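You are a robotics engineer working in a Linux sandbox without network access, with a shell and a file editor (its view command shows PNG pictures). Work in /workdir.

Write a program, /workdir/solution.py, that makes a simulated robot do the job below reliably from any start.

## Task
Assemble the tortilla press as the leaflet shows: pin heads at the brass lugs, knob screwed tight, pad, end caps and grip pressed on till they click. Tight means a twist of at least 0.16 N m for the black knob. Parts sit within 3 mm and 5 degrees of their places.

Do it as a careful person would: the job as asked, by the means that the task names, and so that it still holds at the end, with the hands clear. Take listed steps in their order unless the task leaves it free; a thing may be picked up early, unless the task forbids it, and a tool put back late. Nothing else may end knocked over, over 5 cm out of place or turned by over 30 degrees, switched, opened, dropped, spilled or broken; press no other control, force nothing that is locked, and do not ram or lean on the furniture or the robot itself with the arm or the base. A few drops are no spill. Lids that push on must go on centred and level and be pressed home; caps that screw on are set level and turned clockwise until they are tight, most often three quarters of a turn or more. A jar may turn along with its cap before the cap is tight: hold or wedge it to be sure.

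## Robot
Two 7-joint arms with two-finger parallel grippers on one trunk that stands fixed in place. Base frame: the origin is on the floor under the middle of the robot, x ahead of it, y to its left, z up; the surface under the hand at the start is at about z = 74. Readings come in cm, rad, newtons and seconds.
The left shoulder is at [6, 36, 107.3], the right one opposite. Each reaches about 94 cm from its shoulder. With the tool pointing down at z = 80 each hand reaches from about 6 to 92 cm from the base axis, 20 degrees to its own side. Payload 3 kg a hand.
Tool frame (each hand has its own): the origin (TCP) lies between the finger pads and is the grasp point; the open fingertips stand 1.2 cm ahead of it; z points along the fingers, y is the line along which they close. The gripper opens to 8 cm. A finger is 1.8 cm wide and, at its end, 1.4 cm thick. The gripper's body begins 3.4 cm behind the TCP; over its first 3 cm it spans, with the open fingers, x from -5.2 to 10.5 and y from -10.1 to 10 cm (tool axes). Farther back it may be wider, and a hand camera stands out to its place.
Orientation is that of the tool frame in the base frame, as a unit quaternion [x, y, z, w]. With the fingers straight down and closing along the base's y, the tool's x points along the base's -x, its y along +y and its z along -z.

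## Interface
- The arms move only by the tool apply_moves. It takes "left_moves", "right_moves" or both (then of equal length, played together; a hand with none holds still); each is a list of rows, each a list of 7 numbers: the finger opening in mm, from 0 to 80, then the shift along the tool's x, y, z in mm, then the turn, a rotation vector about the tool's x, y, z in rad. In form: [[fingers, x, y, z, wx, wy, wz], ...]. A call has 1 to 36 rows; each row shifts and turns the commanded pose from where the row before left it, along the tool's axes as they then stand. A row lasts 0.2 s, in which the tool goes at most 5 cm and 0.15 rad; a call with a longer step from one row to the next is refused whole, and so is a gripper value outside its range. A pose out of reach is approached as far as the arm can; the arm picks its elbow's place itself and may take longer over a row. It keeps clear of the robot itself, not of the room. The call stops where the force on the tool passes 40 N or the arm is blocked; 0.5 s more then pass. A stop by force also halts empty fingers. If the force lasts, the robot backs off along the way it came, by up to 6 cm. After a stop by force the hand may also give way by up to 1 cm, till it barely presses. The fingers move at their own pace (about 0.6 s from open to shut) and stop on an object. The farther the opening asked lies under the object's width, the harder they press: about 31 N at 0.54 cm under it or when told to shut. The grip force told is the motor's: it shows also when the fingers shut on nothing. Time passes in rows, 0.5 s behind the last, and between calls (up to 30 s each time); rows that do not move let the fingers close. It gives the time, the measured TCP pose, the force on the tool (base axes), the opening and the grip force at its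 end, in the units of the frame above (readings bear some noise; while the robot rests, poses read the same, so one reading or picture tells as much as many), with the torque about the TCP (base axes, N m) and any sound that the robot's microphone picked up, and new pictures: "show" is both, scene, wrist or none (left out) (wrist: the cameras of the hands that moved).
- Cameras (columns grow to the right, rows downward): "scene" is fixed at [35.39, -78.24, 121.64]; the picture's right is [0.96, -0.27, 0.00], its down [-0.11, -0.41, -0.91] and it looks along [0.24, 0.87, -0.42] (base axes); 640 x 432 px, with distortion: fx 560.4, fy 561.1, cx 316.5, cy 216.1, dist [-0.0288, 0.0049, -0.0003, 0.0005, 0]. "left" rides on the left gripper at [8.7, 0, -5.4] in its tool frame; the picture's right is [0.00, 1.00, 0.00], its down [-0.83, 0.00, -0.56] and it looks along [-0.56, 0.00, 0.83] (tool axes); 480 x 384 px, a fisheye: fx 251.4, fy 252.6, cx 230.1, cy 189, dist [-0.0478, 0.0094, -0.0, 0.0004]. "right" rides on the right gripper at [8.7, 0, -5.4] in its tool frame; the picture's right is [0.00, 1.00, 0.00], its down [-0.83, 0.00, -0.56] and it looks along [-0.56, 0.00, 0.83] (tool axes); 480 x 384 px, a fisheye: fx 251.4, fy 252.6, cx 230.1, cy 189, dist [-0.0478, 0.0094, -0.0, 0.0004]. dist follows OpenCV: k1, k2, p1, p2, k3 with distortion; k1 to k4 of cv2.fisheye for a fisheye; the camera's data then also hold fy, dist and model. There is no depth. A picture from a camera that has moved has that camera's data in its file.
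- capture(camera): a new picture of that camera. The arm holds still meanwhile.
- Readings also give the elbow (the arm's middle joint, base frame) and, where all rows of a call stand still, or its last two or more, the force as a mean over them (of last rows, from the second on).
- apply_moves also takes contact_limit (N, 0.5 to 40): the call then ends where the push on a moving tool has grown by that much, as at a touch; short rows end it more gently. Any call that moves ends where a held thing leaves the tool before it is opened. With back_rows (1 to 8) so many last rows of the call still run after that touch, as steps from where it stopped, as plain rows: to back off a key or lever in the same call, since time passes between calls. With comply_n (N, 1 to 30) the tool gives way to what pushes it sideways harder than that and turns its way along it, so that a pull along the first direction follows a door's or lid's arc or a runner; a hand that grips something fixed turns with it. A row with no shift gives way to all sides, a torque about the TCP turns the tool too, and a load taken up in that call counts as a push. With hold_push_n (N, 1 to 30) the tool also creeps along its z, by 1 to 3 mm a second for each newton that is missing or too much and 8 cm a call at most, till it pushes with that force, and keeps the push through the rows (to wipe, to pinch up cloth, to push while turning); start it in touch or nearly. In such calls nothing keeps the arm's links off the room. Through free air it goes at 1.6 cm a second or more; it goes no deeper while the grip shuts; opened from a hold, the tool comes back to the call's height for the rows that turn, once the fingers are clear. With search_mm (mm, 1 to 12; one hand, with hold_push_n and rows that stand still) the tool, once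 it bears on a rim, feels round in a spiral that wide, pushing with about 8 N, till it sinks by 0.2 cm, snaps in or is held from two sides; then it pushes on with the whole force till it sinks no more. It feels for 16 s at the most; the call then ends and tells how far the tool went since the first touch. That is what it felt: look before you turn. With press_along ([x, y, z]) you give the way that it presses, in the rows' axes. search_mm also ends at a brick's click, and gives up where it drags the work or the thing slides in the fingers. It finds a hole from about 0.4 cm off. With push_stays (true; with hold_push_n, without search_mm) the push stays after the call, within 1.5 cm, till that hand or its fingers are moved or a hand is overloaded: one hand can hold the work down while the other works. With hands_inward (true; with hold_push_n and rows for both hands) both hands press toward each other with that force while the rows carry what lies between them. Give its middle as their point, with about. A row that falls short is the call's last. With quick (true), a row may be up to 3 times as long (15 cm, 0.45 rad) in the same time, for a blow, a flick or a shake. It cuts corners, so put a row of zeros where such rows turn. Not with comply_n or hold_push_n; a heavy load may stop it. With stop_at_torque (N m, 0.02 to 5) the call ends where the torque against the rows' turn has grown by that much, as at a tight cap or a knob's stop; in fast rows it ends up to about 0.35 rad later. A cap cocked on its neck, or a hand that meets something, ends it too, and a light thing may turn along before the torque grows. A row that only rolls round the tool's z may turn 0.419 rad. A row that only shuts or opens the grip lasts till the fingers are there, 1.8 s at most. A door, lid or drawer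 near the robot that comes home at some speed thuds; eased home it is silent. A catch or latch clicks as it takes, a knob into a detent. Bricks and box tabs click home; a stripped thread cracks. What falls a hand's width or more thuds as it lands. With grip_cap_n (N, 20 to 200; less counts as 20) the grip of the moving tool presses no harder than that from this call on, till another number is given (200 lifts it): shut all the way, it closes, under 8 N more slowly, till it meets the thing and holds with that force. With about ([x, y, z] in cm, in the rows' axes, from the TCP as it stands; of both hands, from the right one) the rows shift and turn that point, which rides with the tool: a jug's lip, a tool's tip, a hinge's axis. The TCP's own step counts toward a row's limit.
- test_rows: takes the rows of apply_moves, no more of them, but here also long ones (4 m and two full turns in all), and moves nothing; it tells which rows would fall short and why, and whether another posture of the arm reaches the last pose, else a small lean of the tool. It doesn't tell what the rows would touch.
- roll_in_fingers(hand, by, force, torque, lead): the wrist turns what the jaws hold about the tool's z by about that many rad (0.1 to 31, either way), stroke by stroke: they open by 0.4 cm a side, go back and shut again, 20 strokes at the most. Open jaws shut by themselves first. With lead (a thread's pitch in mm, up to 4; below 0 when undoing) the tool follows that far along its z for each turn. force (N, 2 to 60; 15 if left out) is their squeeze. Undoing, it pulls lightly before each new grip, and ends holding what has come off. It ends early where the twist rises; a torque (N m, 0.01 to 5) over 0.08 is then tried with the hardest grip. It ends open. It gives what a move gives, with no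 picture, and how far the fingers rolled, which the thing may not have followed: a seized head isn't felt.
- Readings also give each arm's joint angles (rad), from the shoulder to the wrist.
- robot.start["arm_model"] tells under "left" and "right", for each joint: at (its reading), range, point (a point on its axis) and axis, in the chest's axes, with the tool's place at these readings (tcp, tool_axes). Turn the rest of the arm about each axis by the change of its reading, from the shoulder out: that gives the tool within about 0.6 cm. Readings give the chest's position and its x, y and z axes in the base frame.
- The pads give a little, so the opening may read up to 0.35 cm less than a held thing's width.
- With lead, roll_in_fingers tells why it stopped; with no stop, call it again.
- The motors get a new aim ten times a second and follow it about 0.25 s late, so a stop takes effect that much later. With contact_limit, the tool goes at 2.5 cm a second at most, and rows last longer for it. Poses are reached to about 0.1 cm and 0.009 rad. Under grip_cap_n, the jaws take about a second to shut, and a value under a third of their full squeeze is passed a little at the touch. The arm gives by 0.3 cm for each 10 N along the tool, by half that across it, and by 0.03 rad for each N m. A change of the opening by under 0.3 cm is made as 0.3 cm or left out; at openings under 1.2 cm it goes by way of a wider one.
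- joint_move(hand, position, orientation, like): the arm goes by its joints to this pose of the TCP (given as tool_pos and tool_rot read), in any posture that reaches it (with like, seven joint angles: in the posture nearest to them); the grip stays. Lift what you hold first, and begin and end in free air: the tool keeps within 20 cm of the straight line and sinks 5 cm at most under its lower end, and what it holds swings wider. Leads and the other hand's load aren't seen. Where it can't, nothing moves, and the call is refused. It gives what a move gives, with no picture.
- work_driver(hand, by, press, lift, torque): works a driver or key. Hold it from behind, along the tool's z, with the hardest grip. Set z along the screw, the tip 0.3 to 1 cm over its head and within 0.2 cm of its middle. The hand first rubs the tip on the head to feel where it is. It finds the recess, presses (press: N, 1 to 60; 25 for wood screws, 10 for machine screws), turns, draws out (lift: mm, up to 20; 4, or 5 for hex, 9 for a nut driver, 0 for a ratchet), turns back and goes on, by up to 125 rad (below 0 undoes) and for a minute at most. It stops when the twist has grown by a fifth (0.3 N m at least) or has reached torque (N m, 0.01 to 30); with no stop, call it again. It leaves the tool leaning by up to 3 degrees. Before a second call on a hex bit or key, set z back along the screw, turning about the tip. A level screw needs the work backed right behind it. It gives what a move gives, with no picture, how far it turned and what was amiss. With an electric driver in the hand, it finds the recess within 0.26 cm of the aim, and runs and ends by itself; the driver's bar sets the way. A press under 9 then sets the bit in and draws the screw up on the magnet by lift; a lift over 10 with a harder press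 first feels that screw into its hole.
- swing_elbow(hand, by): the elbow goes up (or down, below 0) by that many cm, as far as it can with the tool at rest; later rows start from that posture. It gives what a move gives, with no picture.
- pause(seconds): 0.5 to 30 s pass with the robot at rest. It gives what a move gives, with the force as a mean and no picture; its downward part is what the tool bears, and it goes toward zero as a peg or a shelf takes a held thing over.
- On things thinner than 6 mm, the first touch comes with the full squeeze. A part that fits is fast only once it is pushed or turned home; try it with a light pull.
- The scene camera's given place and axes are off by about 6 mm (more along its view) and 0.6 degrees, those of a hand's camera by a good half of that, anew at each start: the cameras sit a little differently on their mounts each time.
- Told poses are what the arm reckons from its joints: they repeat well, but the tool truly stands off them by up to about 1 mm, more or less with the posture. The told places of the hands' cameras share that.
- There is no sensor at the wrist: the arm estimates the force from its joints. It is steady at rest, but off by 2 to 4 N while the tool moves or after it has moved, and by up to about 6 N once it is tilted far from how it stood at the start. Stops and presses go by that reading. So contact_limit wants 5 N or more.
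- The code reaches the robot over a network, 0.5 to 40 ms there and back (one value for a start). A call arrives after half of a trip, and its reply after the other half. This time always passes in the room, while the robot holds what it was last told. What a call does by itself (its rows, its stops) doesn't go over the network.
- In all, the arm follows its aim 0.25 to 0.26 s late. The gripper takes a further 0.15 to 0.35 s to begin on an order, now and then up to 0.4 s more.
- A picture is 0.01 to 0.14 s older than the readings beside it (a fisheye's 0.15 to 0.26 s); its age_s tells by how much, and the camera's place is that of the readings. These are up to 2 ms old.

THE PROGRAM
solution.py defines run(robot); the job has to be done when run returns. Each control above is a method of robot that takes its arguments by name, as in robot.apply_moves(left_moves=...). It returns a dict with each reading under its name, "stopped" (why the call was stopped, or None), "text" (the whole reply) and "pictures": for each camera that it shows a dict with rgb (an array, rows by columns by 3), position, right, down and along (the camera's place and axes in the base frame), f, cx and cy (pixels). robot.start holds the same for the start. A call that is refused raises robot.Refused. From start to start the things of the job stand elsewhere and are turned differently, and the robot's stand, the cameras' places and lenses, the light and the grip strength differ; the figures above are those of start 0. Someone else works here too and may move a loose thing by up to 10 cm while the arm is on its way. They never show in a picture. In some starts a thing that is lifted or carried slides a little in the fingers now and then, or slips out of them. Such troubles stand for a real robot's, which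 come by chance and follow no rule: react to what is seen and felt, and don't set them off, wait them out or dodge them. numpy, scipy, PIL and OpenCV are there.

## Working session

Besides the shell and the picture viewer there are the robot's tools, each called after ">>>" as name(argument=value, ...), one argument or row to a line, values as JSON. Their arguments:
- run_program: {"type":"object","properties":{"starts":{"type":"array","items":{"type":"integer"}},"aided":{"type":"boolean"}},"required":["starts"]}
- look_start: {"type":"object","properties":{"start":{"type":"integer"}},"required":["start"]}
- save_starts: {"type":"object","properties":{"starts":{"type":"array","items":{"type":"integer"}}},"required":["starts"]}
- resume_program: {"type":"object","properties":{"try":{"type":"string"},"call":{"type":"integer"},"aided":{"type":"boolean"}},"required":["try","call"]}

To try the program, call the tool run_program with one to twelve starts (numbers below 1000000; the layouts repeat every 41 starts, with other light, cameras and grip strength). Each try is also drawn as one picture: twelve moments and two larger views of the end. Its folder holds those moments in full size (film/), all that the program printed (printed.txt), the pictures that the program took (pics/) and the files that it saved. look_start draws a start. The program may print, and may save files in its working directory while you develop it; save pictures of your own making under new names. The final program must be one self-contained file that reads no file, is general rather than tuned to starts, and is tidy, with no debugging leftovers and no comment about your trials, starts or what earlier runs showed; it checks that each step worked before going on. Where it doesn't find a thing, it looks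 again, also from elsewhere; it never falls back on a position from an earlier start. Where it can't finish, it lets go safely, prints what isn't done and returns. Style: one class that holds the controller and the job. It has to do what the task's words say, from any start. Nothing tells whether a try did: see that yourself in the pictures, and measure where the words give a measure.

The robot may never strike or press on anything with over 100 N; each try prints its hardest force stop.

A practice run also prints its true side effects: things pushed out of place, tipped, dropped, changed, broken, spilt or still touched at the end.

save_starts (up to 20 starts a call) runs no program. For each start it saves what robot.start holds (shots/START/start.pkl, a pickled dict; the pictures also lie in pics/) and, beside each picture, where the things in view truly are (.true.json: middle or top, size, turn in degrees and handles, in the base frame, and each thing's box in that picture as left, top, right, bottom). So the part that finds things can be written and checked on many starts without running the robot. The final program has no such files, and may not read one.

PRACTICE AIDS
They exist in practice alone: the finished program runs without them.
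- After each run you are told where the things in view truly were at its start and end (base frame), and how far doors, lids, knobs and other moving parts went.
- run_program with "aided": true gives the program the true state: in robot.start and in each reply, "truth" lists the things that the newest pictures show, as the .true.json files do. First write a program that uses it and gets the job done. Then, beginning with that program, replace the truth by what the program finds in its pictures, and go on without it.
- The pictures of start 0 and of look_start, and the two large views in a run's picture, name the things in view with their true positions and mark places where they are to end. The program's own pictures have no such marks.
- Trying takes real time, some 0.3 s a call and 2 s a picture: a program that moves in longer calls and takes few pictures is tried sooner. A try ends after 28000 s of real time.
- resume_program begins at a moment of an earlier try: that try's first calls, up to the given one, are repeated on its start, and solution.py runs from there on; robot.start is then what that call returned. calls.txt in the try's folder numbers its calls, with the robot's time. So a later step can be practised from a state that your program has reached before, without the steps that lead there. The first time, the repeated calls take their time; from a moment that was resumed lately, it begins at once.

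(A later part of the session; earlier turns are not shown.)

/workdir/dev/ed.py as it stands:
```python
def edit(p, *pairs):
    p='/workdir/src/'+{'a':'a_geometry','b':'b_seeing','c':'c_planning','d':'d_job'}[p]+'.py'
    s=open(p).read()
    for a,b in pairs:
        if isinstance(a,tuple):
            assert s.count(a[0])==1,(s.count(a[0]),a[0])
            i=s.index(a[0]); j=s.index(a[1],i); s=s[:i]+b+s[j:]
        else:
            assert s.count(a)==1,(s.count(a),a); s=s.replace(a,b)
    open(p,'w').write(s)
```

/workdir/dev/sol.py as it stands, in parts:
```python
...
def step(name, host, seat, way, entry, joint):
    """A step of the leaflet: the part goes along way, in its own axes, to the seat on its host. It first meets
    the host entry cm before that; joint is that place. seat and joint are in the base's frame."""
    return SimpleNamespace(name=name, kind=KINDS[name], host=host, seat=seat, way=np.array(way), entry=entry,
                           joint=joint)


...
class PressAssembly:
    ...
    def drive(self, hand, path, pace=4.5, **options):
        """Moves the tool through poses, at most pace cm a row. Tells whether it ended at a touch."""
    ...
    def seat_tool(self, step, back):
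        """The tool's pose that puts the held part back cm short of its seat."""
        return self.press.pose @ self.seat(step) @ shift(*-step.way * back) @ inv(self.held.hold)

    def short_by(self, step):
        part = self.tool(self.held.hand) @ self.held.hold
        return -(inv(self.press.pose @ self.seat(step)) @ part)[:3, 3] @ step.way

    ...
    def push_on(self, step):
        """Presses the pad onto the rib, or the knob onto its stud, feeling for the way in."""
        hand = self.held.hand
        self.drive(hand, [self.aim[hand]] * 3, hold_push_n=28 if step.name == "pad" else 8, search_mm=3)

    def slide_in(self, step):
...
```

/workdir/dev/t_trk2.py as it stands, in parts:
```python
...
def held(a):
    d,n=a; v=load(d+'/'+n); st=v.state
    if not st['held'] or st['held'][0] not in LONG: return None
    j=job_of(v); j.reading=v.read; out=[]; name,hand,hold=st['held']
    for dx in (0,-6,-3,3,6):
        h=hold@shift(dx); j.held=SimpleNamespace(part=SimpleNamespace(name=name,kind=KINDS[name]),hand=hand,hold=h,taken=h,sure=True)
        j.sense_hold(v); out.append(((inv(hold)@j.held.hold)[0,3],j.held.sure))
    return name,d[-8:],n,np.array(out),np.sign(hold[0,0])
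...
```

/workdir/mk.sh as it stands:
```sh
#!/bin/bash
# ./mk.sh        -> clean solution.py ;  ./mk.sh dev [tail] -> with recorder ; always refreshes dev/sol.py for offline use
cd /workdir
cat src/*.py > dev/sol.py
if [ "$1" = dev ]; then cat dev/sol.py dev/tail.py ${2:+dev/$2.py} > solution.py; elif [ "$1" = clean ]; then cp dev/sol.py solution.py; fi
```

```bash
cd /workdir && ./py - <<'E'
from ed import edit
edit('d',
('''        """Presses the pad onto the rib, or the knob onto its stud, feeling for the way in."""
        hand = self.held.hand
        self.drive(hand, [self.aim[hand]] * 3, hold_push_n=28 if step.name == "pad" else 8, search_mm=3)
''','''        """Presses the pad onto the rib, or the knob onto its stud. Unless the pad slips straight on and clicks, the
        hand feels for the way in."""
        hand, clicks, force = self.held.hand, self.clicks, 28 if step.name == "pad" else 8
        if step.name == "pad":
            self.drive(hand, [self.seat_tool(step, -0.2)], 0.12, contact_limit=6)
            if self.short_by(step) < 0.5:
                self.drive(hand, [self.aim[hand]] * 8, hold_push_n=force)
        if self.clicks == clicks:
            self.drive(hand, [self.aim[hand]] * 3, hold_push_n=force, search_mm=3)
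'''))
E
./mk.sh dev; cp -r src src_046
```

```text
(no output)
```

>>> run_program(
  starts=[834,840,847,850,1,3,5,7,11,33,36,38],
  aided=true,
)

```text
start 834: the program ran to its end; ended at 1242 s after 588 calls; force stops 0; side effects: none; picture: runs/046_start834/film.png
truly, at the start (base frame, cm): press base middle [68.2, 5.4, 79.3], turned -89.0 degrees; press lid middle [73.6, 34.7, 76.9], turned -158.0 degrees; press lever middle [67.1, -30.1, 76.2], turned -89.0 degrees; steel pin middle [53.9, -16.0, 77.0], turned -179.0 degrees; steel pin middle [60.4, -15.9, 77.0], turned -179.0 degrees; white pad middle [50.0, 22.8, 76.3], turned -108.0 degrees; black knob middle [56.8, 44.6, 76.8], turned 50.0 degrees; wooden grip middle [73.8, -23.0, 76.7], turned -89.0 degrees; black end cap middle [69.4, -9.7, 76.2], turned 90.0 degrees; black end cap middle [75.4, -15.1, 76.2], turned 90.0 degrees; bamboo prep board middle [66.2, 5.4, 75.5], turned -89.0 degrees
truly, at the end (base frame, cm): press base middle [58.3, 0.6, 79.3], turned -139.0 degrees; press lid middle [57.4, 1.7, 79.3], turned -139.0 degrees; press lever middle [58.4, 0.7, 82.0], turned -139.0 degrees; steel pin middle [51.5, 8.5, 79.1], turned 131.0 degrees; steel pin middle [65.3, -7.2, 81.9], turned 131.0 degrees; white pad middle [58.0, 1.0, 80.2], turned -138.0 degrees; black knob middle [53.1, -1.3, 80.0], turned 7.0 degrees; wooden grip middle [50.7, 9.5, 81.9], turned -139.0 degrees; black end cap middle [53.8, 10.5, 79.1], turned -48.0 degrees; black end cap middle [67.5, -5.2, 81.9], turned 131.0 degrees
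The press is assembled.
setbacks: []

start 840: the program ran to its end; ended at 1723 s after 852 calls; force stops 0; side effects: none; picture: runs/046_start840/film.png
truly, at the start (base frame, cm): press base middle [79.5, 0.6, 79.3], turned 88.0 degrees; press lid middle [78.5, 32.4, 76.9], turned -167.0 degrees; press lever middle [70.7, -32.0, 76.2], turned -92.0 degrees; steel pin middle [58.2, -17.3, 77.0], turned 178.0 degrees; steel pin middle [64.7, -17.6, 77.0], turned 178.0 degrees; white pad middle [53.0, 17.7, 75.1], turned 3.0 degrees; black knob middle [55.7, 28.1, 76.8], turned -170.0 degrees; wooden grip middle [77.7, -25.3, 76.7], turned -92.0 degrees; black end cap middle [74.0, -11.7, 76.2], turned 87.0 degrees; black end cap middle [79.8, -17.4, 76.2], turned 87.0 degrees; bamboo prep board middle [71.5, 3.5, 75.5], turned -92.0 degrees
truly, at the end (base frame, cm): press base middle [62.2, -1.6, 79.3], turned 137.0 degrees; press lid middle [63.3, -0.4, 79.3], turned 137.0 degrees; press lever middle [62.2, -1.6, 82.0], turned 137.0 degrees; steel pin middle [69.4, 6.0, 79.1], turned 47.0 degrees; steel pin middle [55.1, -9.3, 81.9], turned 47.0 degrees; white pad middle [62.6, -1.1, 80.2], turned -43.0 degrees; black knob middle [59.9, 3.5, 80.0], turned 161.0 degrees; wooden grip middle [70.2, 6.9, 81.9], turned 137.0 degrees; black end cap middle [71.6, 3.9, 79.1], turned 47.0 degrees; black end cap middle [57.3, -11.3, 81.9], turned -11.0 degrees
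The press is assembled.
setbacks: ['the cap has shifted in the fingers', 'a part slipped out of the fingers']

start 847: the program ran to its end; ended at 1371 s after 664 calls; force stops 0; side effects: none; picture: runs/046_start847/film.png
truly, at the start (base frame, cm): press base middle [62.5, -3.0, 79.3], turned -90.0 degrees; press lid middle [65.2, 29.0, 76.9], turned -167.0 degrees; press lever middle [61.0, -38.5, 76.2], turned -90.0 degrees; steel pin middle [47.9, -24.3, 77.0], turned -180.0 degrees; steel pin middle [54.4, -24.3, 77.0], turned -180.0 degrees; white pad middle [46.6, 17.8, 76.3], turned 168.0 degrees; black knob middle [46.3, 36.6, 76.8], turned 55.0 degrees; wooden grip middle [67.7, -31.5, 76.7], turned -90.0 degrees; black end cap middle [63.5, -18.1, 76.2], turned 89.0 degrees; black end cap middle [69.5, -23.6, 76.2], turned 89.0 degrees; bamboo prep board middle [60.5, -3.0, 75.5], turned -90.0 degrees; leaflet middle [96.3, 2.2, 87.3], turned -82.0 degrees
truly, at the end (base frame, cm): press base middle [52.8, 4.2, 79.3], turned -46.0 degrees; press lid middle [51.7, 3.1, 79.3], turned -46.0 degrees; press lever middle [52.8, 4.2, 82.0], turned -46.0 degrees; steel pin middle [45.2, -3.0, 79.1], turned -136.0 degrees; steel pin middle [60.3, 11.5, 81.9], turned -136.0 degrees; white pad middle [52.4, 3.8, 80.2], turned 135.0 degrees; black knob middle [54.9, -1.0, 80.0], turned 24.0 degrees; wooden grip middle [44.4, -3.8, 81.9], turned -46.0 degrees; black end cap middle [43.1, -0.8, 79.1], turned -136.0 degrees; black end cap middle [58.2, 13.7, 81.9], turned 44.0 degrees
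The press is assembled.
setbacks: ["the cap isn't where it was"]

start 850: the program ran to its end; ended at 1184 s after 577 calls; force stops 0; side effects: none; picture: runs/046_start850/film.png
truly, at the start (base frame, cm): press base middle [52.7, 6.7, 79.3], turned 94.0 degrees; press lid middle [63.4, 37.0, 76.9], turned -13.0 degrees; press lever middle [57.5, -29.6, 76.2], turned -89.0 degrees; steel pin middle [44.1, -15.6, 77.0], turned -179.0 degrees; steel pin middle [50.6, -15.5, 77.0], turned -179.0 degrees; white pad middle [40.8, 19.7, 76.3], turned 118.0 degrees; black knob middle [41.8, 44.5, 76.8], turned 99.0 degrees; wooden grip middle [64.1, -22.5, 76.7], turned -89.0 degrees; black end cap middle [59.5, -9.2, 76.2], turned 91.0 degrees; black end cap middle [65.6, -14.5, 76.2], turned 91.0 degrees; bamboo prep board middle [56.2, 5.9, 75.5], turned -89.0 degrees
truly, at the end (base frame, cm): press base middle [48.0, 7.5, 79.3], turned -12.0 degrees; press lid middle [47.6, 6.0, 79.3], turned -12.0 degrees; press lever middle [47.9, 7.6, 82.0], turned -12.0 degrees; steel pin middle [45.7, -2.7, 79.1], turned -102.0 degrees; steel pin middle [50.0, 17.8, 81.9], turned -102.0 degrees; white pad middle [47.8, 6.9, 80.2], turned 168.0 degrees; black knob middle [52.6, 4.4, 80.0], turned 83.0 degrees; wooden grip middle [45.6, -3.9, 81.9], turned -12.0 degrees; black end cap middle [42.8, -2.1, 79.1], turned -102.0 degrees; black end cap middle [47.0, 18.4, 81.9], turned -102.0 degrees
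The press is assembled.
setbacks: []

start 1: the program ran to its end; ended at 1478 s after 719 calls; force stops 0; side effects: none; picture: runs/046_start1/film.png
truly, at the start (base frame, cm): press base middle [73.7, 5.5, 79.3], turned 78.0 degrees; press lid middle [73.9, 33.4, 76.9], turned -83.0 degrees; press lever middle [65.8, -28.1, 76.2], turned -92.0 degrees; steel pin middle [53.3, -13.3, 77.0], turned 178.0 degrees; steel pin middle [59.8, -13.6, 77.0], turned 178.0 degrees; white pad middle [57.3, 28.0, 76.3], turned 129.0 degrees; black knob middle [45.6, 44.7, 75.6], turned 77.0 degrees; wooden grip middle [72.8, -21.4, 76.7], turned -92.0 degrees; black end cap middle [69.1, -7.9, 76.2], turned 86.0 degrees; black end cap middle [74.9, -13.6, 76.2], turned 86.0 degrees; bamboo prep board middle [66.7, 7.4, 75.5], turned -92.0 degrees
truly, at the end (base frame, cm): press base middle [52.7, 6.7, 79.3], turned -12.0 degrees; press lid middle [52.4, 5.1, 79.3], turned -12.0 degrees; press lever middle [52.7, 6.7, 81.9], turned -12.0 degrees; steel pin middle [54.9, 16.9, 81.9], turned -102.0 degrees; white pad middle [52.6, 6.1, 80.2], turned 168.0 degrees; black knob middle [57.4, 3.6, 80.0], turned 1.0 degrees; wooden grip middle [50.2, -4.7, 81.9], turned -12.0 degrees; black end cap middle [47.5, -2.9, 79.1], turned -102.0 degrees; black end cap middle [52.0, 17.6, 81.9], turned 81.0 degrees
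The press is assembled.
setbacks: ["the fingers didn't close on the part"]

start 3: the program ran to its end; ended at 1055 s after 489 calls; force stops 0; side effects: none; picture: runs/046_start3/film.png
truly, at the start (base frame, cm): press base middle [63.3, -6.3, 79.3], turned -89.0 degrees; press lid middle [64.2, 13.8, 76.9], turned -93.0 degrees; press lever middle [62.4, -41.8, 76.2], turned -89.0 degrees; steel pin middle [49.1, -27.8, 77.0], turned -179.0 degrees; steel pin middle [55.6, -27.7, 77.0], turned -179.0 degrees; white pad middle [47.2, 1.6, 76.3], turned -39.0 degrees; black knob middle [46.9, 21.2, 76.8], turned 94.0 degrees; wooden grip middle [69.1, -34.7, 76.7], turned -89.0 degrees; black end cap middle [64.6, -21.4, 76.2], turned 90.0 degrees; black end cap middle [70.7, -26.8, 76.2], turned 90.0 degrees; bamboo prep board middle [61.3, -6.3, 75.5], turned -89.0 degrees
truly, at the end (base frame, cm): press base middle [58.7, -8.5, 79.3], turned -75.0 degrees; press lid middle [57.1, -8.9, 79.3], turned -75.0 degrees; press lever middle [58.7, -8.5, 82.0], turned -75.0 degrees; steel pin middle [48.6, -11.2, 79.1], turned -165.0 degrees; steel pin middle [68.7, -5.6, 81.9], turned -165.0 degrees; white pad middle [58.1, -8.6, 80.2], turned -75.0 degrees; black knob middle [58.0, -14.0, 80.0], turned 44.0 degrees; wooden grip middle [47.4, -11.5, 81.9], turned -75.0 degrees; black end cap middle [47.8, -8.3, 79.1], turned -165.0 degrees; black end cap middle [68.0, -2.7, 81.9], turned -166.0 degrees
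The press is assembled.
setbacks: []

start 5: the program ran to its end; ended at 1272 s after 599 calls; force stops 0; side effects: none; picture: runs/046_start5/film.png
truly, at the start (base frame, cm): press base middle [70.7, -2.2, 79.3], turned 111.0 degrees; press lid middle [72.7, 22.0, 76.9], turned 95.0 degrees; press lever middle [66.7, -40.1, 76.2], turned -90.0 degrees; steel pin middle [53.6, -25.9, 77.0], turned -180.0 degrees; steel pin middle [60.1, -25.8, 77.0], turned -180.0 degrees; white pad middle [46.0, 9.8, 75.1], turned -178.0 degrees; black knob middle [54.0, 20.6, 76.8], turned 54.0 degrees; wooden grip middle [73.4, -33.0, 76.7], turned -90.0 degrees; black end cap middle [69.1, -19.6, 76.2], turned 89.0 degrees; black end cap middle [75.1, -25.1, 76.2], turned 89.0 degrees; bamboo prep board middle [66.1, -4.6, 75.5], turned -90.0 degrees
truly, at the end (base frame, cm): press base middle [58.9, -9.0, 79.3], turned 141.0 degrees; press lid middle [59.8, -7.8, 79.3], turned 141.0 degrees; press lever middle [58.9, -9.0, 82.0], turned 141.0 degrees; steel pin middle [65.5, -1.0, 79.1], turned 51.0 degrees; steel pin middle [52.3, -17.2, 81.9], turned 51.0 degrees; white pad middle [59.2, -8.6, 80.2], turned 140.0 degrees; black knob middle [56.1, -4.2, 80.0], turned 40.0 degrees; wooden grip middle [66.2, 0.0, 81.9], turned 141.0 degrees; black end cap middle [67.8, -2.9, 79.1], turned 51.0 degrees; black end cap middle [54.6, -19.1, 81.9], turned -129.0 degrees
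The press is assembled.
setbacks: []

start 7: the program ran to its end; ended at 1162 s after 568 calls; force stops 0; side effects: none; picture: runs/046_start7/film.png
truly, at the start (base frame, cm): press base middle [43.4, -11.3, 79.3], turned -9.0 degrees; press lid middle [54.3, 22.1, 76.9], turned 98.0 degrees; press lever middle [51.9, -48.6, 76.2], turned -90.0 degrees; steel pin middle [38.8, -34.4, 77.0], turned -180.0 degrees; steel pin middle [45.3, -34.3, 77.0], turned -180.0 degrees; white pad middle [31.4, 9.1, 75.1], turned -167.0 degrees; black knob middle [40.0, 15.3, 76.8], turned -80.0 degrees; wooden grip middle [58.7, -41.5, 76.7], turned -90.0 degrees; black end cap middle [54.4, -28.2, 76.2], turned 91.0 degrees; black end cap middle [60.4, -33.6, 76.2], turned 91.0 degrees; bamboo prep board middle [51.3, -13.1, 75.5], turned -90.0 degrees; short stadium wall middle [67.0, -74.5, 77.7], turned 0.0 degrees; leaflet middle [84.1, -12.7, 87.3], turned -90.0 degrees
truly, at the end (base frame, cm): press base middle [43.4, -11.4, 79.3], turned -9.0 degrees; press lid middle [43.1, -12.9, 79.3], turned -9.0 degrees; press lever middle [43.4, -11.4, 82.0], turned -9.0 degrees; steel pin middle [41.6, -21.7, 79.1], turned -99.0 degrees; steel pin middle [45.0, -1.1, 81.9], turned -99.0 degrees; white pad middle [43.3, -11.9, 80.2], turned 171.0 degrees; black knob middle [48.2, -14.3, 80.0], turned -104.0 degrees; wooden grip middle [41.6, -22.9, 81.9], turned -9.0 degrees; black end cap middle [38.6, -21.2, 79.1], turned -99.0 degrees; black end cap middle [42.0, -0.6, 81.9], turned 81.0 degrees; bamboo prep board middle [51.3, -13.1, 75.5], turned -90.0 degrees
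The press is assembled.
setbacks: ["the lid isn't where it was"]

start 11: the program ran to its end; ended at 1352 s after 654 calls; force stops 0; side effects: none; picture: runs/046_start11/film.png
truly, at the start (base frame, cm): press base middle [59.8, 10.5, 79.3], turned -83.0 degrees; press lid middle [63.3, 37.9, 76.9], turned 147.0 degrees; press lever middle [58.5, -27.0, 76.2], turned -89.0 degrees; steel pin middle [45.0, -13.1, 77.0], turned -179.0 degrees; steel pin middle [51.5, -12.9, 77.0], turned -179.0 degrees; white pad middle [43.0, 28.9, 76.3], turned 120.0 degrees; black knob middle [38.8, 37.4, 76.8], turned 145.0 degrees; wooden grip middle [65.0, -19.8, 76.7], turned -89.0 degrees; black end cap middle [60.5, -6.5, 76.2], turned 91.0 degrees; black end cap middle [66.6, -11.9, 76.2], turned 91.0 degrees; bamboo prep board middle [57.1, 8.5, 75.5], turned -89.0 degrees
truly, at the end (base frame, cm): press base middle [54.1, 3.9, 79.3], turned -53.0 degrees; press lid middle [52.8, 3.0, 79.3], turned -53.0 degrees; press lever middle [54.1, 3.9, 82.0], turned -53.0 degrees; steel pin middle [45.7, -2.3, 79.1], turned -143.0 degrees; steel pin middle [62.4, 10.3, 81.9], turned -143.0 degrees; white pad middle [53.6, 3.6, 80.2], turned -54.0 degrees; black knob middle [55.5, -1.5, 80.0], turned -141.0 degrees; wooden grip middle [44.8, -3.0, 81.9], turned -53.0 degrees; black end cap middle [43.9, 0.1, 79.1], turned -143.0 degrees; black end cap middle [60.6, 12.7, 81.9], turned 40.0 degrees
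The press is assembled.
setbacks: ['a part slipped out of the fingers']

start 33: the program ran to its end; ended at 1351 s after 652 calls; force stops 0; side effects: none; picture: runs/046_start33/film.png
truly, at the start (base frame, cm): press base middle [73.2, -1.0, 79.3], turned 160.0 degrees; press lid middle [75.8, 26.5, 76.9], turned 169.0 degrees; press lever middle [65.9, -40.1, 76.2], turned -92.0 degrees; steel pin middle [53.3, -25.3, 77.0], turned 178.0 degrees; steel pin middle [59.8, -25.6, 77.0], turned 178.0 degrees; white pad middle [52.5, 14.8, 76.3], turned -86.0 degrees; black knob middle [56.4, 41.7, 75.6], turned 178.0 degrees; wooden grip middle [72.9, -33.3, 76.7], turned -92.0 degrees; black end cap middle [69.1, -19.8, 76.2], turned 87.0 degrees; black end cap middle [74.9, -25.5, 76.2], turned 87.0 degrees; bamboo prep board middle [66.7, -4.6, 75.5], turned -92.0 degrees
truly, at the end (base frame, cm): press base middle [59.9, -3.8, 79.3], turned -127.0 degrees; press lid middle [58.7, -2.8, 79.3], turned -127.0 degrees; press lever middle [60.0, -3.8, 82.0], turned -127.0 degrees; steel pin middle [51.6, 2.6, 79.1], turned 143.0 degrees; steel pin middle [68.3, -10.0, 81.9], turned 143.0 degrees; white pad middle [59.5, -3.4, 80.2], turned -127.0 degrees; black knob middle [55.2, -6.7, 80.0], turned 39.0 degrees; wooden grip middle [50.6, 3.2, 81.9], turned -127.0 degrees; black end cap middle [70.2, -7.6, 81.9], turned 143.0 degrees
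The press is assembled.
setbacks: []

start 36: the program ran to its end; ended at 3553 s after 1632 calls; force stops 0; side effects: none; picture: runs/046_start36/film.png
truly, at the start (base frame, cm): press base middle [58.0, 1.5, 79.3], turned -99.0 degrees; press lid middle [74.3, 24.8, 76.9], turned 79.0 degrees; press lever middle [66.7, -32.0, 76.2], turned -90.0 degrees; steel pin middle [53.6, -17.8, 77.0], turned -180.0 degrees; steel pin middle [60.1, -17.7, 77.0], turned -180.0 degrees; white pad middle [50.3, 15.1, 76.3], turned -160.0 degrees; black knob middle [57.5, 31.8, 76.8], turned -20.0 degrees; wooden grip middle [73.5, -24.9, 76.7], turned -90.0 degrees; black end cap middle [69.2, -11.6, 76.2], turned 91.0 degrees; black end cap middle [75.2, -17.0, 76.2], turned 91.0 degrees; bamboo prep board middle [66.1, 3.5, 75.5], turned -90.0 degrees
truly, at the end (base frame, cm): press base middle [60.5, 3.0, 79.3], turned -113.0 degrees; press lid middle [59.1, 3.6, 79.3], turned -113.0 degrees; press lever middle [60.5, 3.1, 82.0], turned -113.0 degrees; steel pin middle [51.0, 7.1, 79.1], turned 157.0 degrees; steel pin middle [70.2, -0.9, 81.9], turned 157.0 degrees; white pad middle [60.1, 3.2, 80.2], turned -113.0 degrees; black knob middle [56.7, -1.0, 80.0], turned -37.0 degrees; wooden grip middle [73.5, -24.9, 76.7], turned -90.0 degrees; black end cap middle [54.2, 3.3, 79.5], turned 144.0 degrees; black end cap middle [52.2, 9.9, 79.1], turned 157.0 degrees
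Stopped, as the cap is nowhere to be seen. Not done: cap, grip.
setbacks: ['the cap keeps missing its pin', 'a part slipped out of the fingers', 'the cap had to be searched for', 'a part slipped out of the fingers', 'the cap is nowhere to be seen', 'the cap is nowhere to be seen', 'the cap is nowhere to be seen', 'the cap is nowhere to be seen', 'the cap is nowhere to be seen', 'the cap is nowhere to be seen', 'the cap is nowhere to be seen', 'the cap is nowhere to be seen', 'the cap is nowhere to be seen']

start 38: the program ran to its end; ended at 1130 s after 539 calls; force stops 0; side effects: none; picture: runs/046_start38/film.png
truly, at the start (base frame, cm): press base middle [58.7, -6.3, 79.3], turned -89.0 degrees; press lid middle [63.6, 22.1, 76.9], turned 60.0 degrees; press lever middle [57.7, -41.8, 76.2], turned -89.0 degrees; steel pin middle [44.5, -27.8, 77.0], turned -179.0 degrees; steel pin middle [51.0, -27.7, 77.0], turned -179.0 degrees; white pad middle [43.8, -2.9, 76.3], turned 119.0 degrees; black knob middle [42.4, 27.3, 76.8], turned 28.0 degrees; wooden grip middle [64.4, -34.8, 76.7], turned -89.0 degrees; black end cap middle [59.9, -21.4, 76.2], turned 90.0 degrees; black end cap middle [66.0, -26.8, 76.2], turned 90.0 degrees; bamboo prep board middle [56.7, -6.4, 75.5], turned -89.0 degrees
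truly, at the end (base frame, cm): press base middle [57.5, 1.1, 79.3], turned -45.0 degrees; press lid middle [56.4, 0.0, 79.3], turned -45.0 degrees; press lever middle [57.5, 1.1, 82.0], turned -45.0 degrees; steel pin middle [64.9, 8.5, 81.9], turned -135.0 degrees; steel pin middle [50.1, -6.2, 79.1], turned -135.0 degrees; white pad middle [57.1, 0.7, 80.2], turned 135.0 degrees; black knob middle [59.7, -4.0, 80.0], turned 22.0 degrees; wooden grip middle [49.3, -7.1, 81.9], turned -45.0 degrees; black end cap middle [47.9, -4.1, 79.1], turned -135.0 degrees; black end cap middle [62.8, 10.7, 81.9], turned -143.0 degrees
The press is assembled.
setbacks: []
```

```bash
cd /workdir; sed -n '/do_step 7 cap/,$p' runs/046_start36/log.txt | grep -v "joint t\|measure\| press \[\|find press\|find grip\|short_by" | cut -c1-190 | head -90
```

```text
> do_step 7 cap @775
 > survey @775
  find cap v139
  find cap v142
  find cap v145
  find cap v148
 !! SETBACK the cap is nowhere to be seen
> recover @844
 > locate press @844
> do_step 7 cap @855
 > survey @855
  find cap v153
  find cap v156
  find cap v159
  find cap v162
 !! SETBACK the cap is nowhere to be seen
> recover @924
 > locate press @924
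> do_step 7 cap @935
 > survey @935
  find cap v167
  find cap v170
  find cap v173
  find cap v176
 !! SETBACK the cap is nowhere to be seen
> recover @1004
 > survey @1004
  find cap v188
 > locate press @1076
> do_step 7 cap @1087
 > survey @1087
  find cap v193
  find cap v196
  find cap v199
  find cap v202
 !! SETBACK the cap is nowhere to be seen
> recover @1156
 > locate press @1156
> do_step 7 cap @1167
 > survey @1167
  find cap v207
  find cap v210
  find cap v213
  find cap v216
 !! SETBACK the cap is nowhere to be seen
> recover @1236
 > locate press @1236
> do_step 7 cap @1247
 > survey @1247
  find cap v221
  find cap v224
  find cap v227
  find cap v230
 !! SETBACK the cap is nowhere to be seen
> recover @1316
 > locate press @1316
> do_step 7 cap @1327
 > survey @1327
  find cap v235
  find cap v238
  find cap v241
  find cap v244
 !! SETBACK the cap is nowhere to be seen
> recover @1396
 > survey @1396
  find cap v256
 > locate press @1468
> do_step 7 cap @1479
 > survey @1479
  find cap v261
  find cap v264
  find cap v267
  find cap v270
 !! SETBACK the cap is nowhere to be seen
> recover @1548
 > locate press @1548
> do_step 7 cap @1559
 > survey @1559
  find cap v275
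  find cap v278
  find cap v281
  find cap v284
 !! SETBACK the cap is nowhere to be seen
> withdraw @1628
calls 1632 views 284 clock 3553.4 real 3908
```

View /workdir/runs/046_start36/film.png

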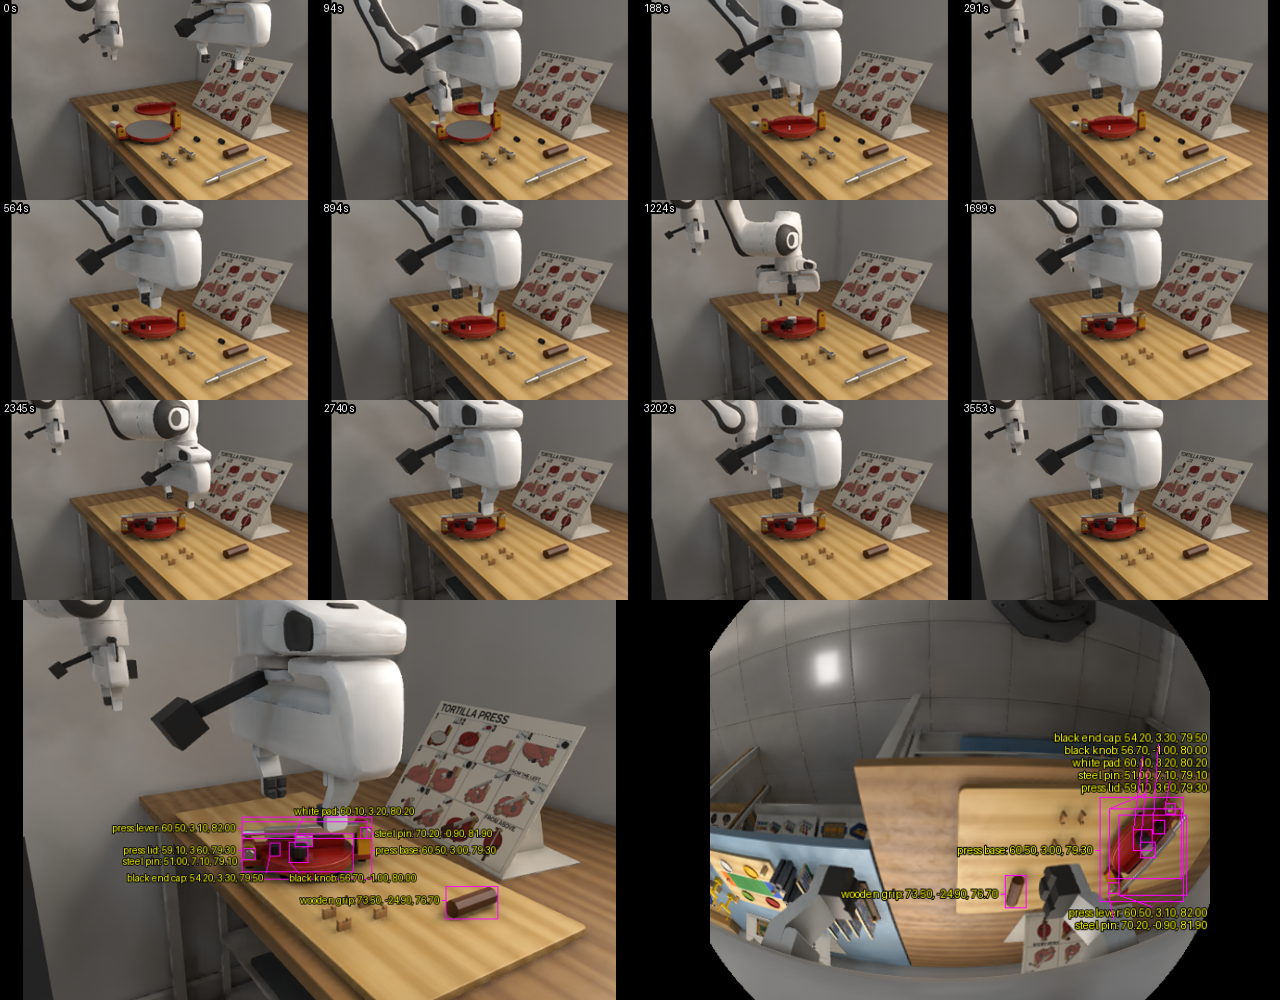

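```bash
cd /workdir && ls && wc -l src/*.py && tail -60 runs/046_start36/log.txt
```

```text
dev
lg
m0.png
m1.png
mk.sh
pics
py
runs
shots
solution.py
solution_040_clean.py
solution_043_clean.py
src
src_033
src_035
src_037
src_038
src_038pre
src_040
src_043
src_046
start0
tab.py
  270 src/a_geometry.py
  314 src/b_seeing.py
  250 src/c_planning.py
  779 src/d_job.py
 1613 total
  .1525 l joint t 3287 elbow [ -8.  24. 134.] q3 0.41 at [ 36.02  39.02 103.01] F [-0.4, -0.8, -0.3] op 7.99
  .1528 r joint t 3291 elbow [ 22. -31. 136.] q3 0.03 at [ 62.29 -18.64  94.33] F [1.5, -0.3, 1.0] op 7.96
  find press v267 | share 0.64 at [60.56  2.99 75.4 ] h -23 up 1.00 err [ 0.06 -0.01  0.  ] dyaw 0.3 tilt 0
  find grip v267 | share 0.83 at [ 73.44 -24.96  76.7 ] h 0 up 1.00 err [-0.04 -0.06 -0.  ] dyaw 0.2 tilt 90
  find cap v267
  .1532 r joint t 3312 elbow [ -8. -24. 134.] q3 0.41 at [ 36.01 -39.02 103.04] F [1.2, -0.7, -0.8] op 7.96
  .1535 l joint t 3317 elbow [ 24.  27. 133.] q3 0.02 at [62.21  6.29 94.45] F [0.9, -0.7, -1.0] op 7.99
  .1539 l joint t 3321 elbow [ 21.  35. 136.] q3 -0.00 at [62.15 32.23 94.33] F [0.3, 0.1, -0.1] op 7.99
  .1543 l joint t 3327 elbow [ -8.  24. 134.] q3 0.41 at [ 36.03  38.99 102.95] F [1.1, -2.3, -1.4] op 7.99
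  .1546 r joint t 3332 elbow [ 22. -30. 135.] q3 -0.15 at [ 62.32 -18.67  94.43] F [0.0, -2.2, 1.7] op 7.96
  find press v270 | share 0.64 at [60.56  2.99 75.4 ] h -23 up 1.00 err [ 0.06 -0.01  0.  ] dyaw 0.3 tilt 0
  find grip v270 | share 0.83 at [ 73.44 -24.96  76.7 ] h 0 up 1.00 err [-0.04 -0.06 -0.  ] dyaw 0.2 tilt 90
  find cap v270
 !! SETBACK the cap is nowhere to be seen
> recover @1548
 > locate press @1548
  .1550 r joint t 3357 elbow [ -8. -24. 134.] q3 0.41 at [ 35.95 -39.   103.03] F [2.1, -1.6, 1.6] op 7.96
  .1553 l joint t 3362 elbow [ 24.  25. 132.] q3 -0.00 at [60.56  2.95 91.54] F [-0.6, -1.2, -1.0] op 7.99
  .1557 l joint t 3369 elbow [ 24.  26. 132.] q3 0.07 at [60.54  2.95 91.54] F [1.0, -0.9, -0.8] op 7.99
  find press v272 | share 0.62 at [60.59  3.01 75.4 ] h -23 up 1.00 err [0.09 0.01 0.01] dyaw 0.3 tilt 0
 measure lid ['v271', 'v272'] share 0.71 misfit [ 0.03 -0.03  0.   -0.   -0.   -0.13] err [ 0.09 -0.01  0.  ] dyaw 0.1 tilt 0
 measure lever ['v271', 'v272'] share 0.72 misfit [ 0.    0.02 -0.   -0.   -0.    0.12] err [ 0.08 -0.05  0.  ] dyaw 0.4 tilt 90
 press ['v271', 'v272'] share 0.64 at [60.57  3.04] -22.7 err [0.07 0.04 0.01] dyaw 0.3 tilt 0
> do_step 7 cap @1559
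 > survey @1559
  .1561 l joint t 3396 elbow [ 20.  28. 136.] q3 0.00 at [56.19  6.33 94.38] F [0.2, -1.0, -1.6] op 7.99
  .1565 l joint t 3400 elbow [ 16.  35. 138.] q3 -0.17 at [56.1  32.41 94.45] F [-0.7, -0.8, -1.6] op 7.99
  .1569 l joint t 3404 elbow [ -8.  24. 134.] q3 0.41 at [ 35.98  39.05 103.02] F [0.5, -1.7, -1.8] op 7.99
  .1572 r joint t 3409 elbow [ 17. -32. 138.] q3 -0.06 at [ 56.29 -18.77  94.41] F [0.8, -1.5, 0.9] op 7.96
  find press v275 | share 0.55 at [60.63  2.99 75.4 ] h -23 up 1.00 err [ 0.13 -0.01  0.01] dyaw 0.3 tilt 0
  find grip v275 | share 0.77 at [ 73.39 -24.93  76.7 ] h 0 up 1.00 err [-0.1  -0.03 -0.  ] dyaw 0.4 tilt 90
  find cap v275
  .1576 r joint t 3430 elbow [ -8. -24. 134.] q3 0.41 at [ 35.97 -39.04 103.05] F [1.5, -0.9, 1.9] op 7.96
  .1579 l joint t 3434 elbow [ 27.  26. 130.] q3 0.00 at [68.12  6.29 94.39] F [-0.6, -0.3, -1.9] op 7.99
  .1583 l joint t 3439 elbow [ 25.  35. 134.] q3 0.00 at [68.17 32.25 94.4 ] F [-0.3, -1.8, -2.2] op 7.99
  .1587 l joint t 3445 elbow [ -8.  24. 134.] q3 0.41 at [ 36.    39.01 102.98] F [0.5, -0.1, -1.6] op 7.99
  .1590 r joint t 3449 elbow [ 26. -31. 133.] q3 0.02 at [ 68.25 -18.55  94.36] F [0.3, -0.3, 0.9] op 7.96
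  find press v278 | share 0.59 at [60.58  2.98 75.4 ] h -23 up 1.00 err [ 0.08 -0.02  0.01] dyaw 0.2 tilt 0
  find grip v278 | share 0.80 at [ 73.44 -24.94  76.7 ] h 0 up 1.00 err [-0.04 -0.04 -0.  ] dyaw 0.1 tilt 90
  find cap v278
  .1594 r joint t 3470 elbow [ -8. -24. 134.] q3 0.41 at [ 35.96 -38.98 103.01] F [1.6, -1.0, -1.2] op 7.96
  .1597 l joint t 3475 elbow [ 22.  23. 133.] q3 -0.38 at [62.22  6.32 94.42] F [-0.7, -1.1, -0.9] op 7.99
  .1601 l joint t 3480 elbow [ 20.  34. 137.] q3 -0.09 at [62.09 32.37 94.39] F [1.0, -1.1, -0.9] op 7.99
  .1605 l joint t 3486 elbow [ -8.  24. 134.] q3 0.41 at [ 36.    39.02 103.04] F [0.7, -1.0, -1.1] op 7.99
  .1608 r joint t 3490 elbow [ 22. -31. 135.] q3 0.02 at [ 62.34 -18.65  94.37] F [1.6, -2.4, 1.4] op 7.96
  find press v281 | share 0.63 at [60.58  2.98 75.4 ] h -23 up 1.00 err [ 0.08 -0.02  0.  ] dyaw 0.3 tilt 0
  find grip v281 | share 0.83 at [ 73.46 -24.94  76.7 ] h 0 up 1.00 err [-0.03 -0.04 -0.  ] dyaw 0.3 tilt 90
  find cap v281
  .1612 r joint t 3510 elbow [ -8. -24. 134.] q3 0.41 at [ 36.   -39.02 103.05] F [2.1, -0.7, 1.4] op 7.96
  .1615 l joint t 3514 elbow [ 24.  27. 133.] q3 0.02 at [62.16  6.33 94.42] F [-0.9, -0.3, -1.5] op 7.99
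  .1619 l joint t 3519 elbow [ 20.  35. 136.] q3 0.00 at [62.15 32.24 94.41] F [-0.6, -0.9, -2.1] op 7.99
  .1623 l joint t 3524 elbow [ -8.  24. 134.] q3 0.42 at [ 35.98  38.99 102.99] F [0.5, -0.8, -1.4] op 7.99
  .1626 r joint t 3529 elbow [ 21. -30. 135.] q3 -0.19 at [ 62.23 -18.61  94.36] F [1.8, -2.7, 0.6] op 7.96
  find press v284 | share 0.63 at [60.58  2.98 75.4 ] h -23 up 1.00 err [ 0.08 -0.02  0.  ] dyaw 0.3 tilt 0
  find grip v284 | share 0.83 at [ 73.46 -24.94  76.7 ] h 0 up 1.00 err [-0.03 -0.04 -0.  ] dyaw 0.3 tilt 90
  find cap v284
 !! SETBACK the cap is nowhere to be seen
> withdraw @1628
 .1631 r joint t 3553 elbow [ -8. -24. 134.] q3 0.41 at [ 35.98 -39.08 102.97] F [2.4, -0.4, 0.1] op 7.96
calls 1632 views 284 clock 3553.4 real 3908
```

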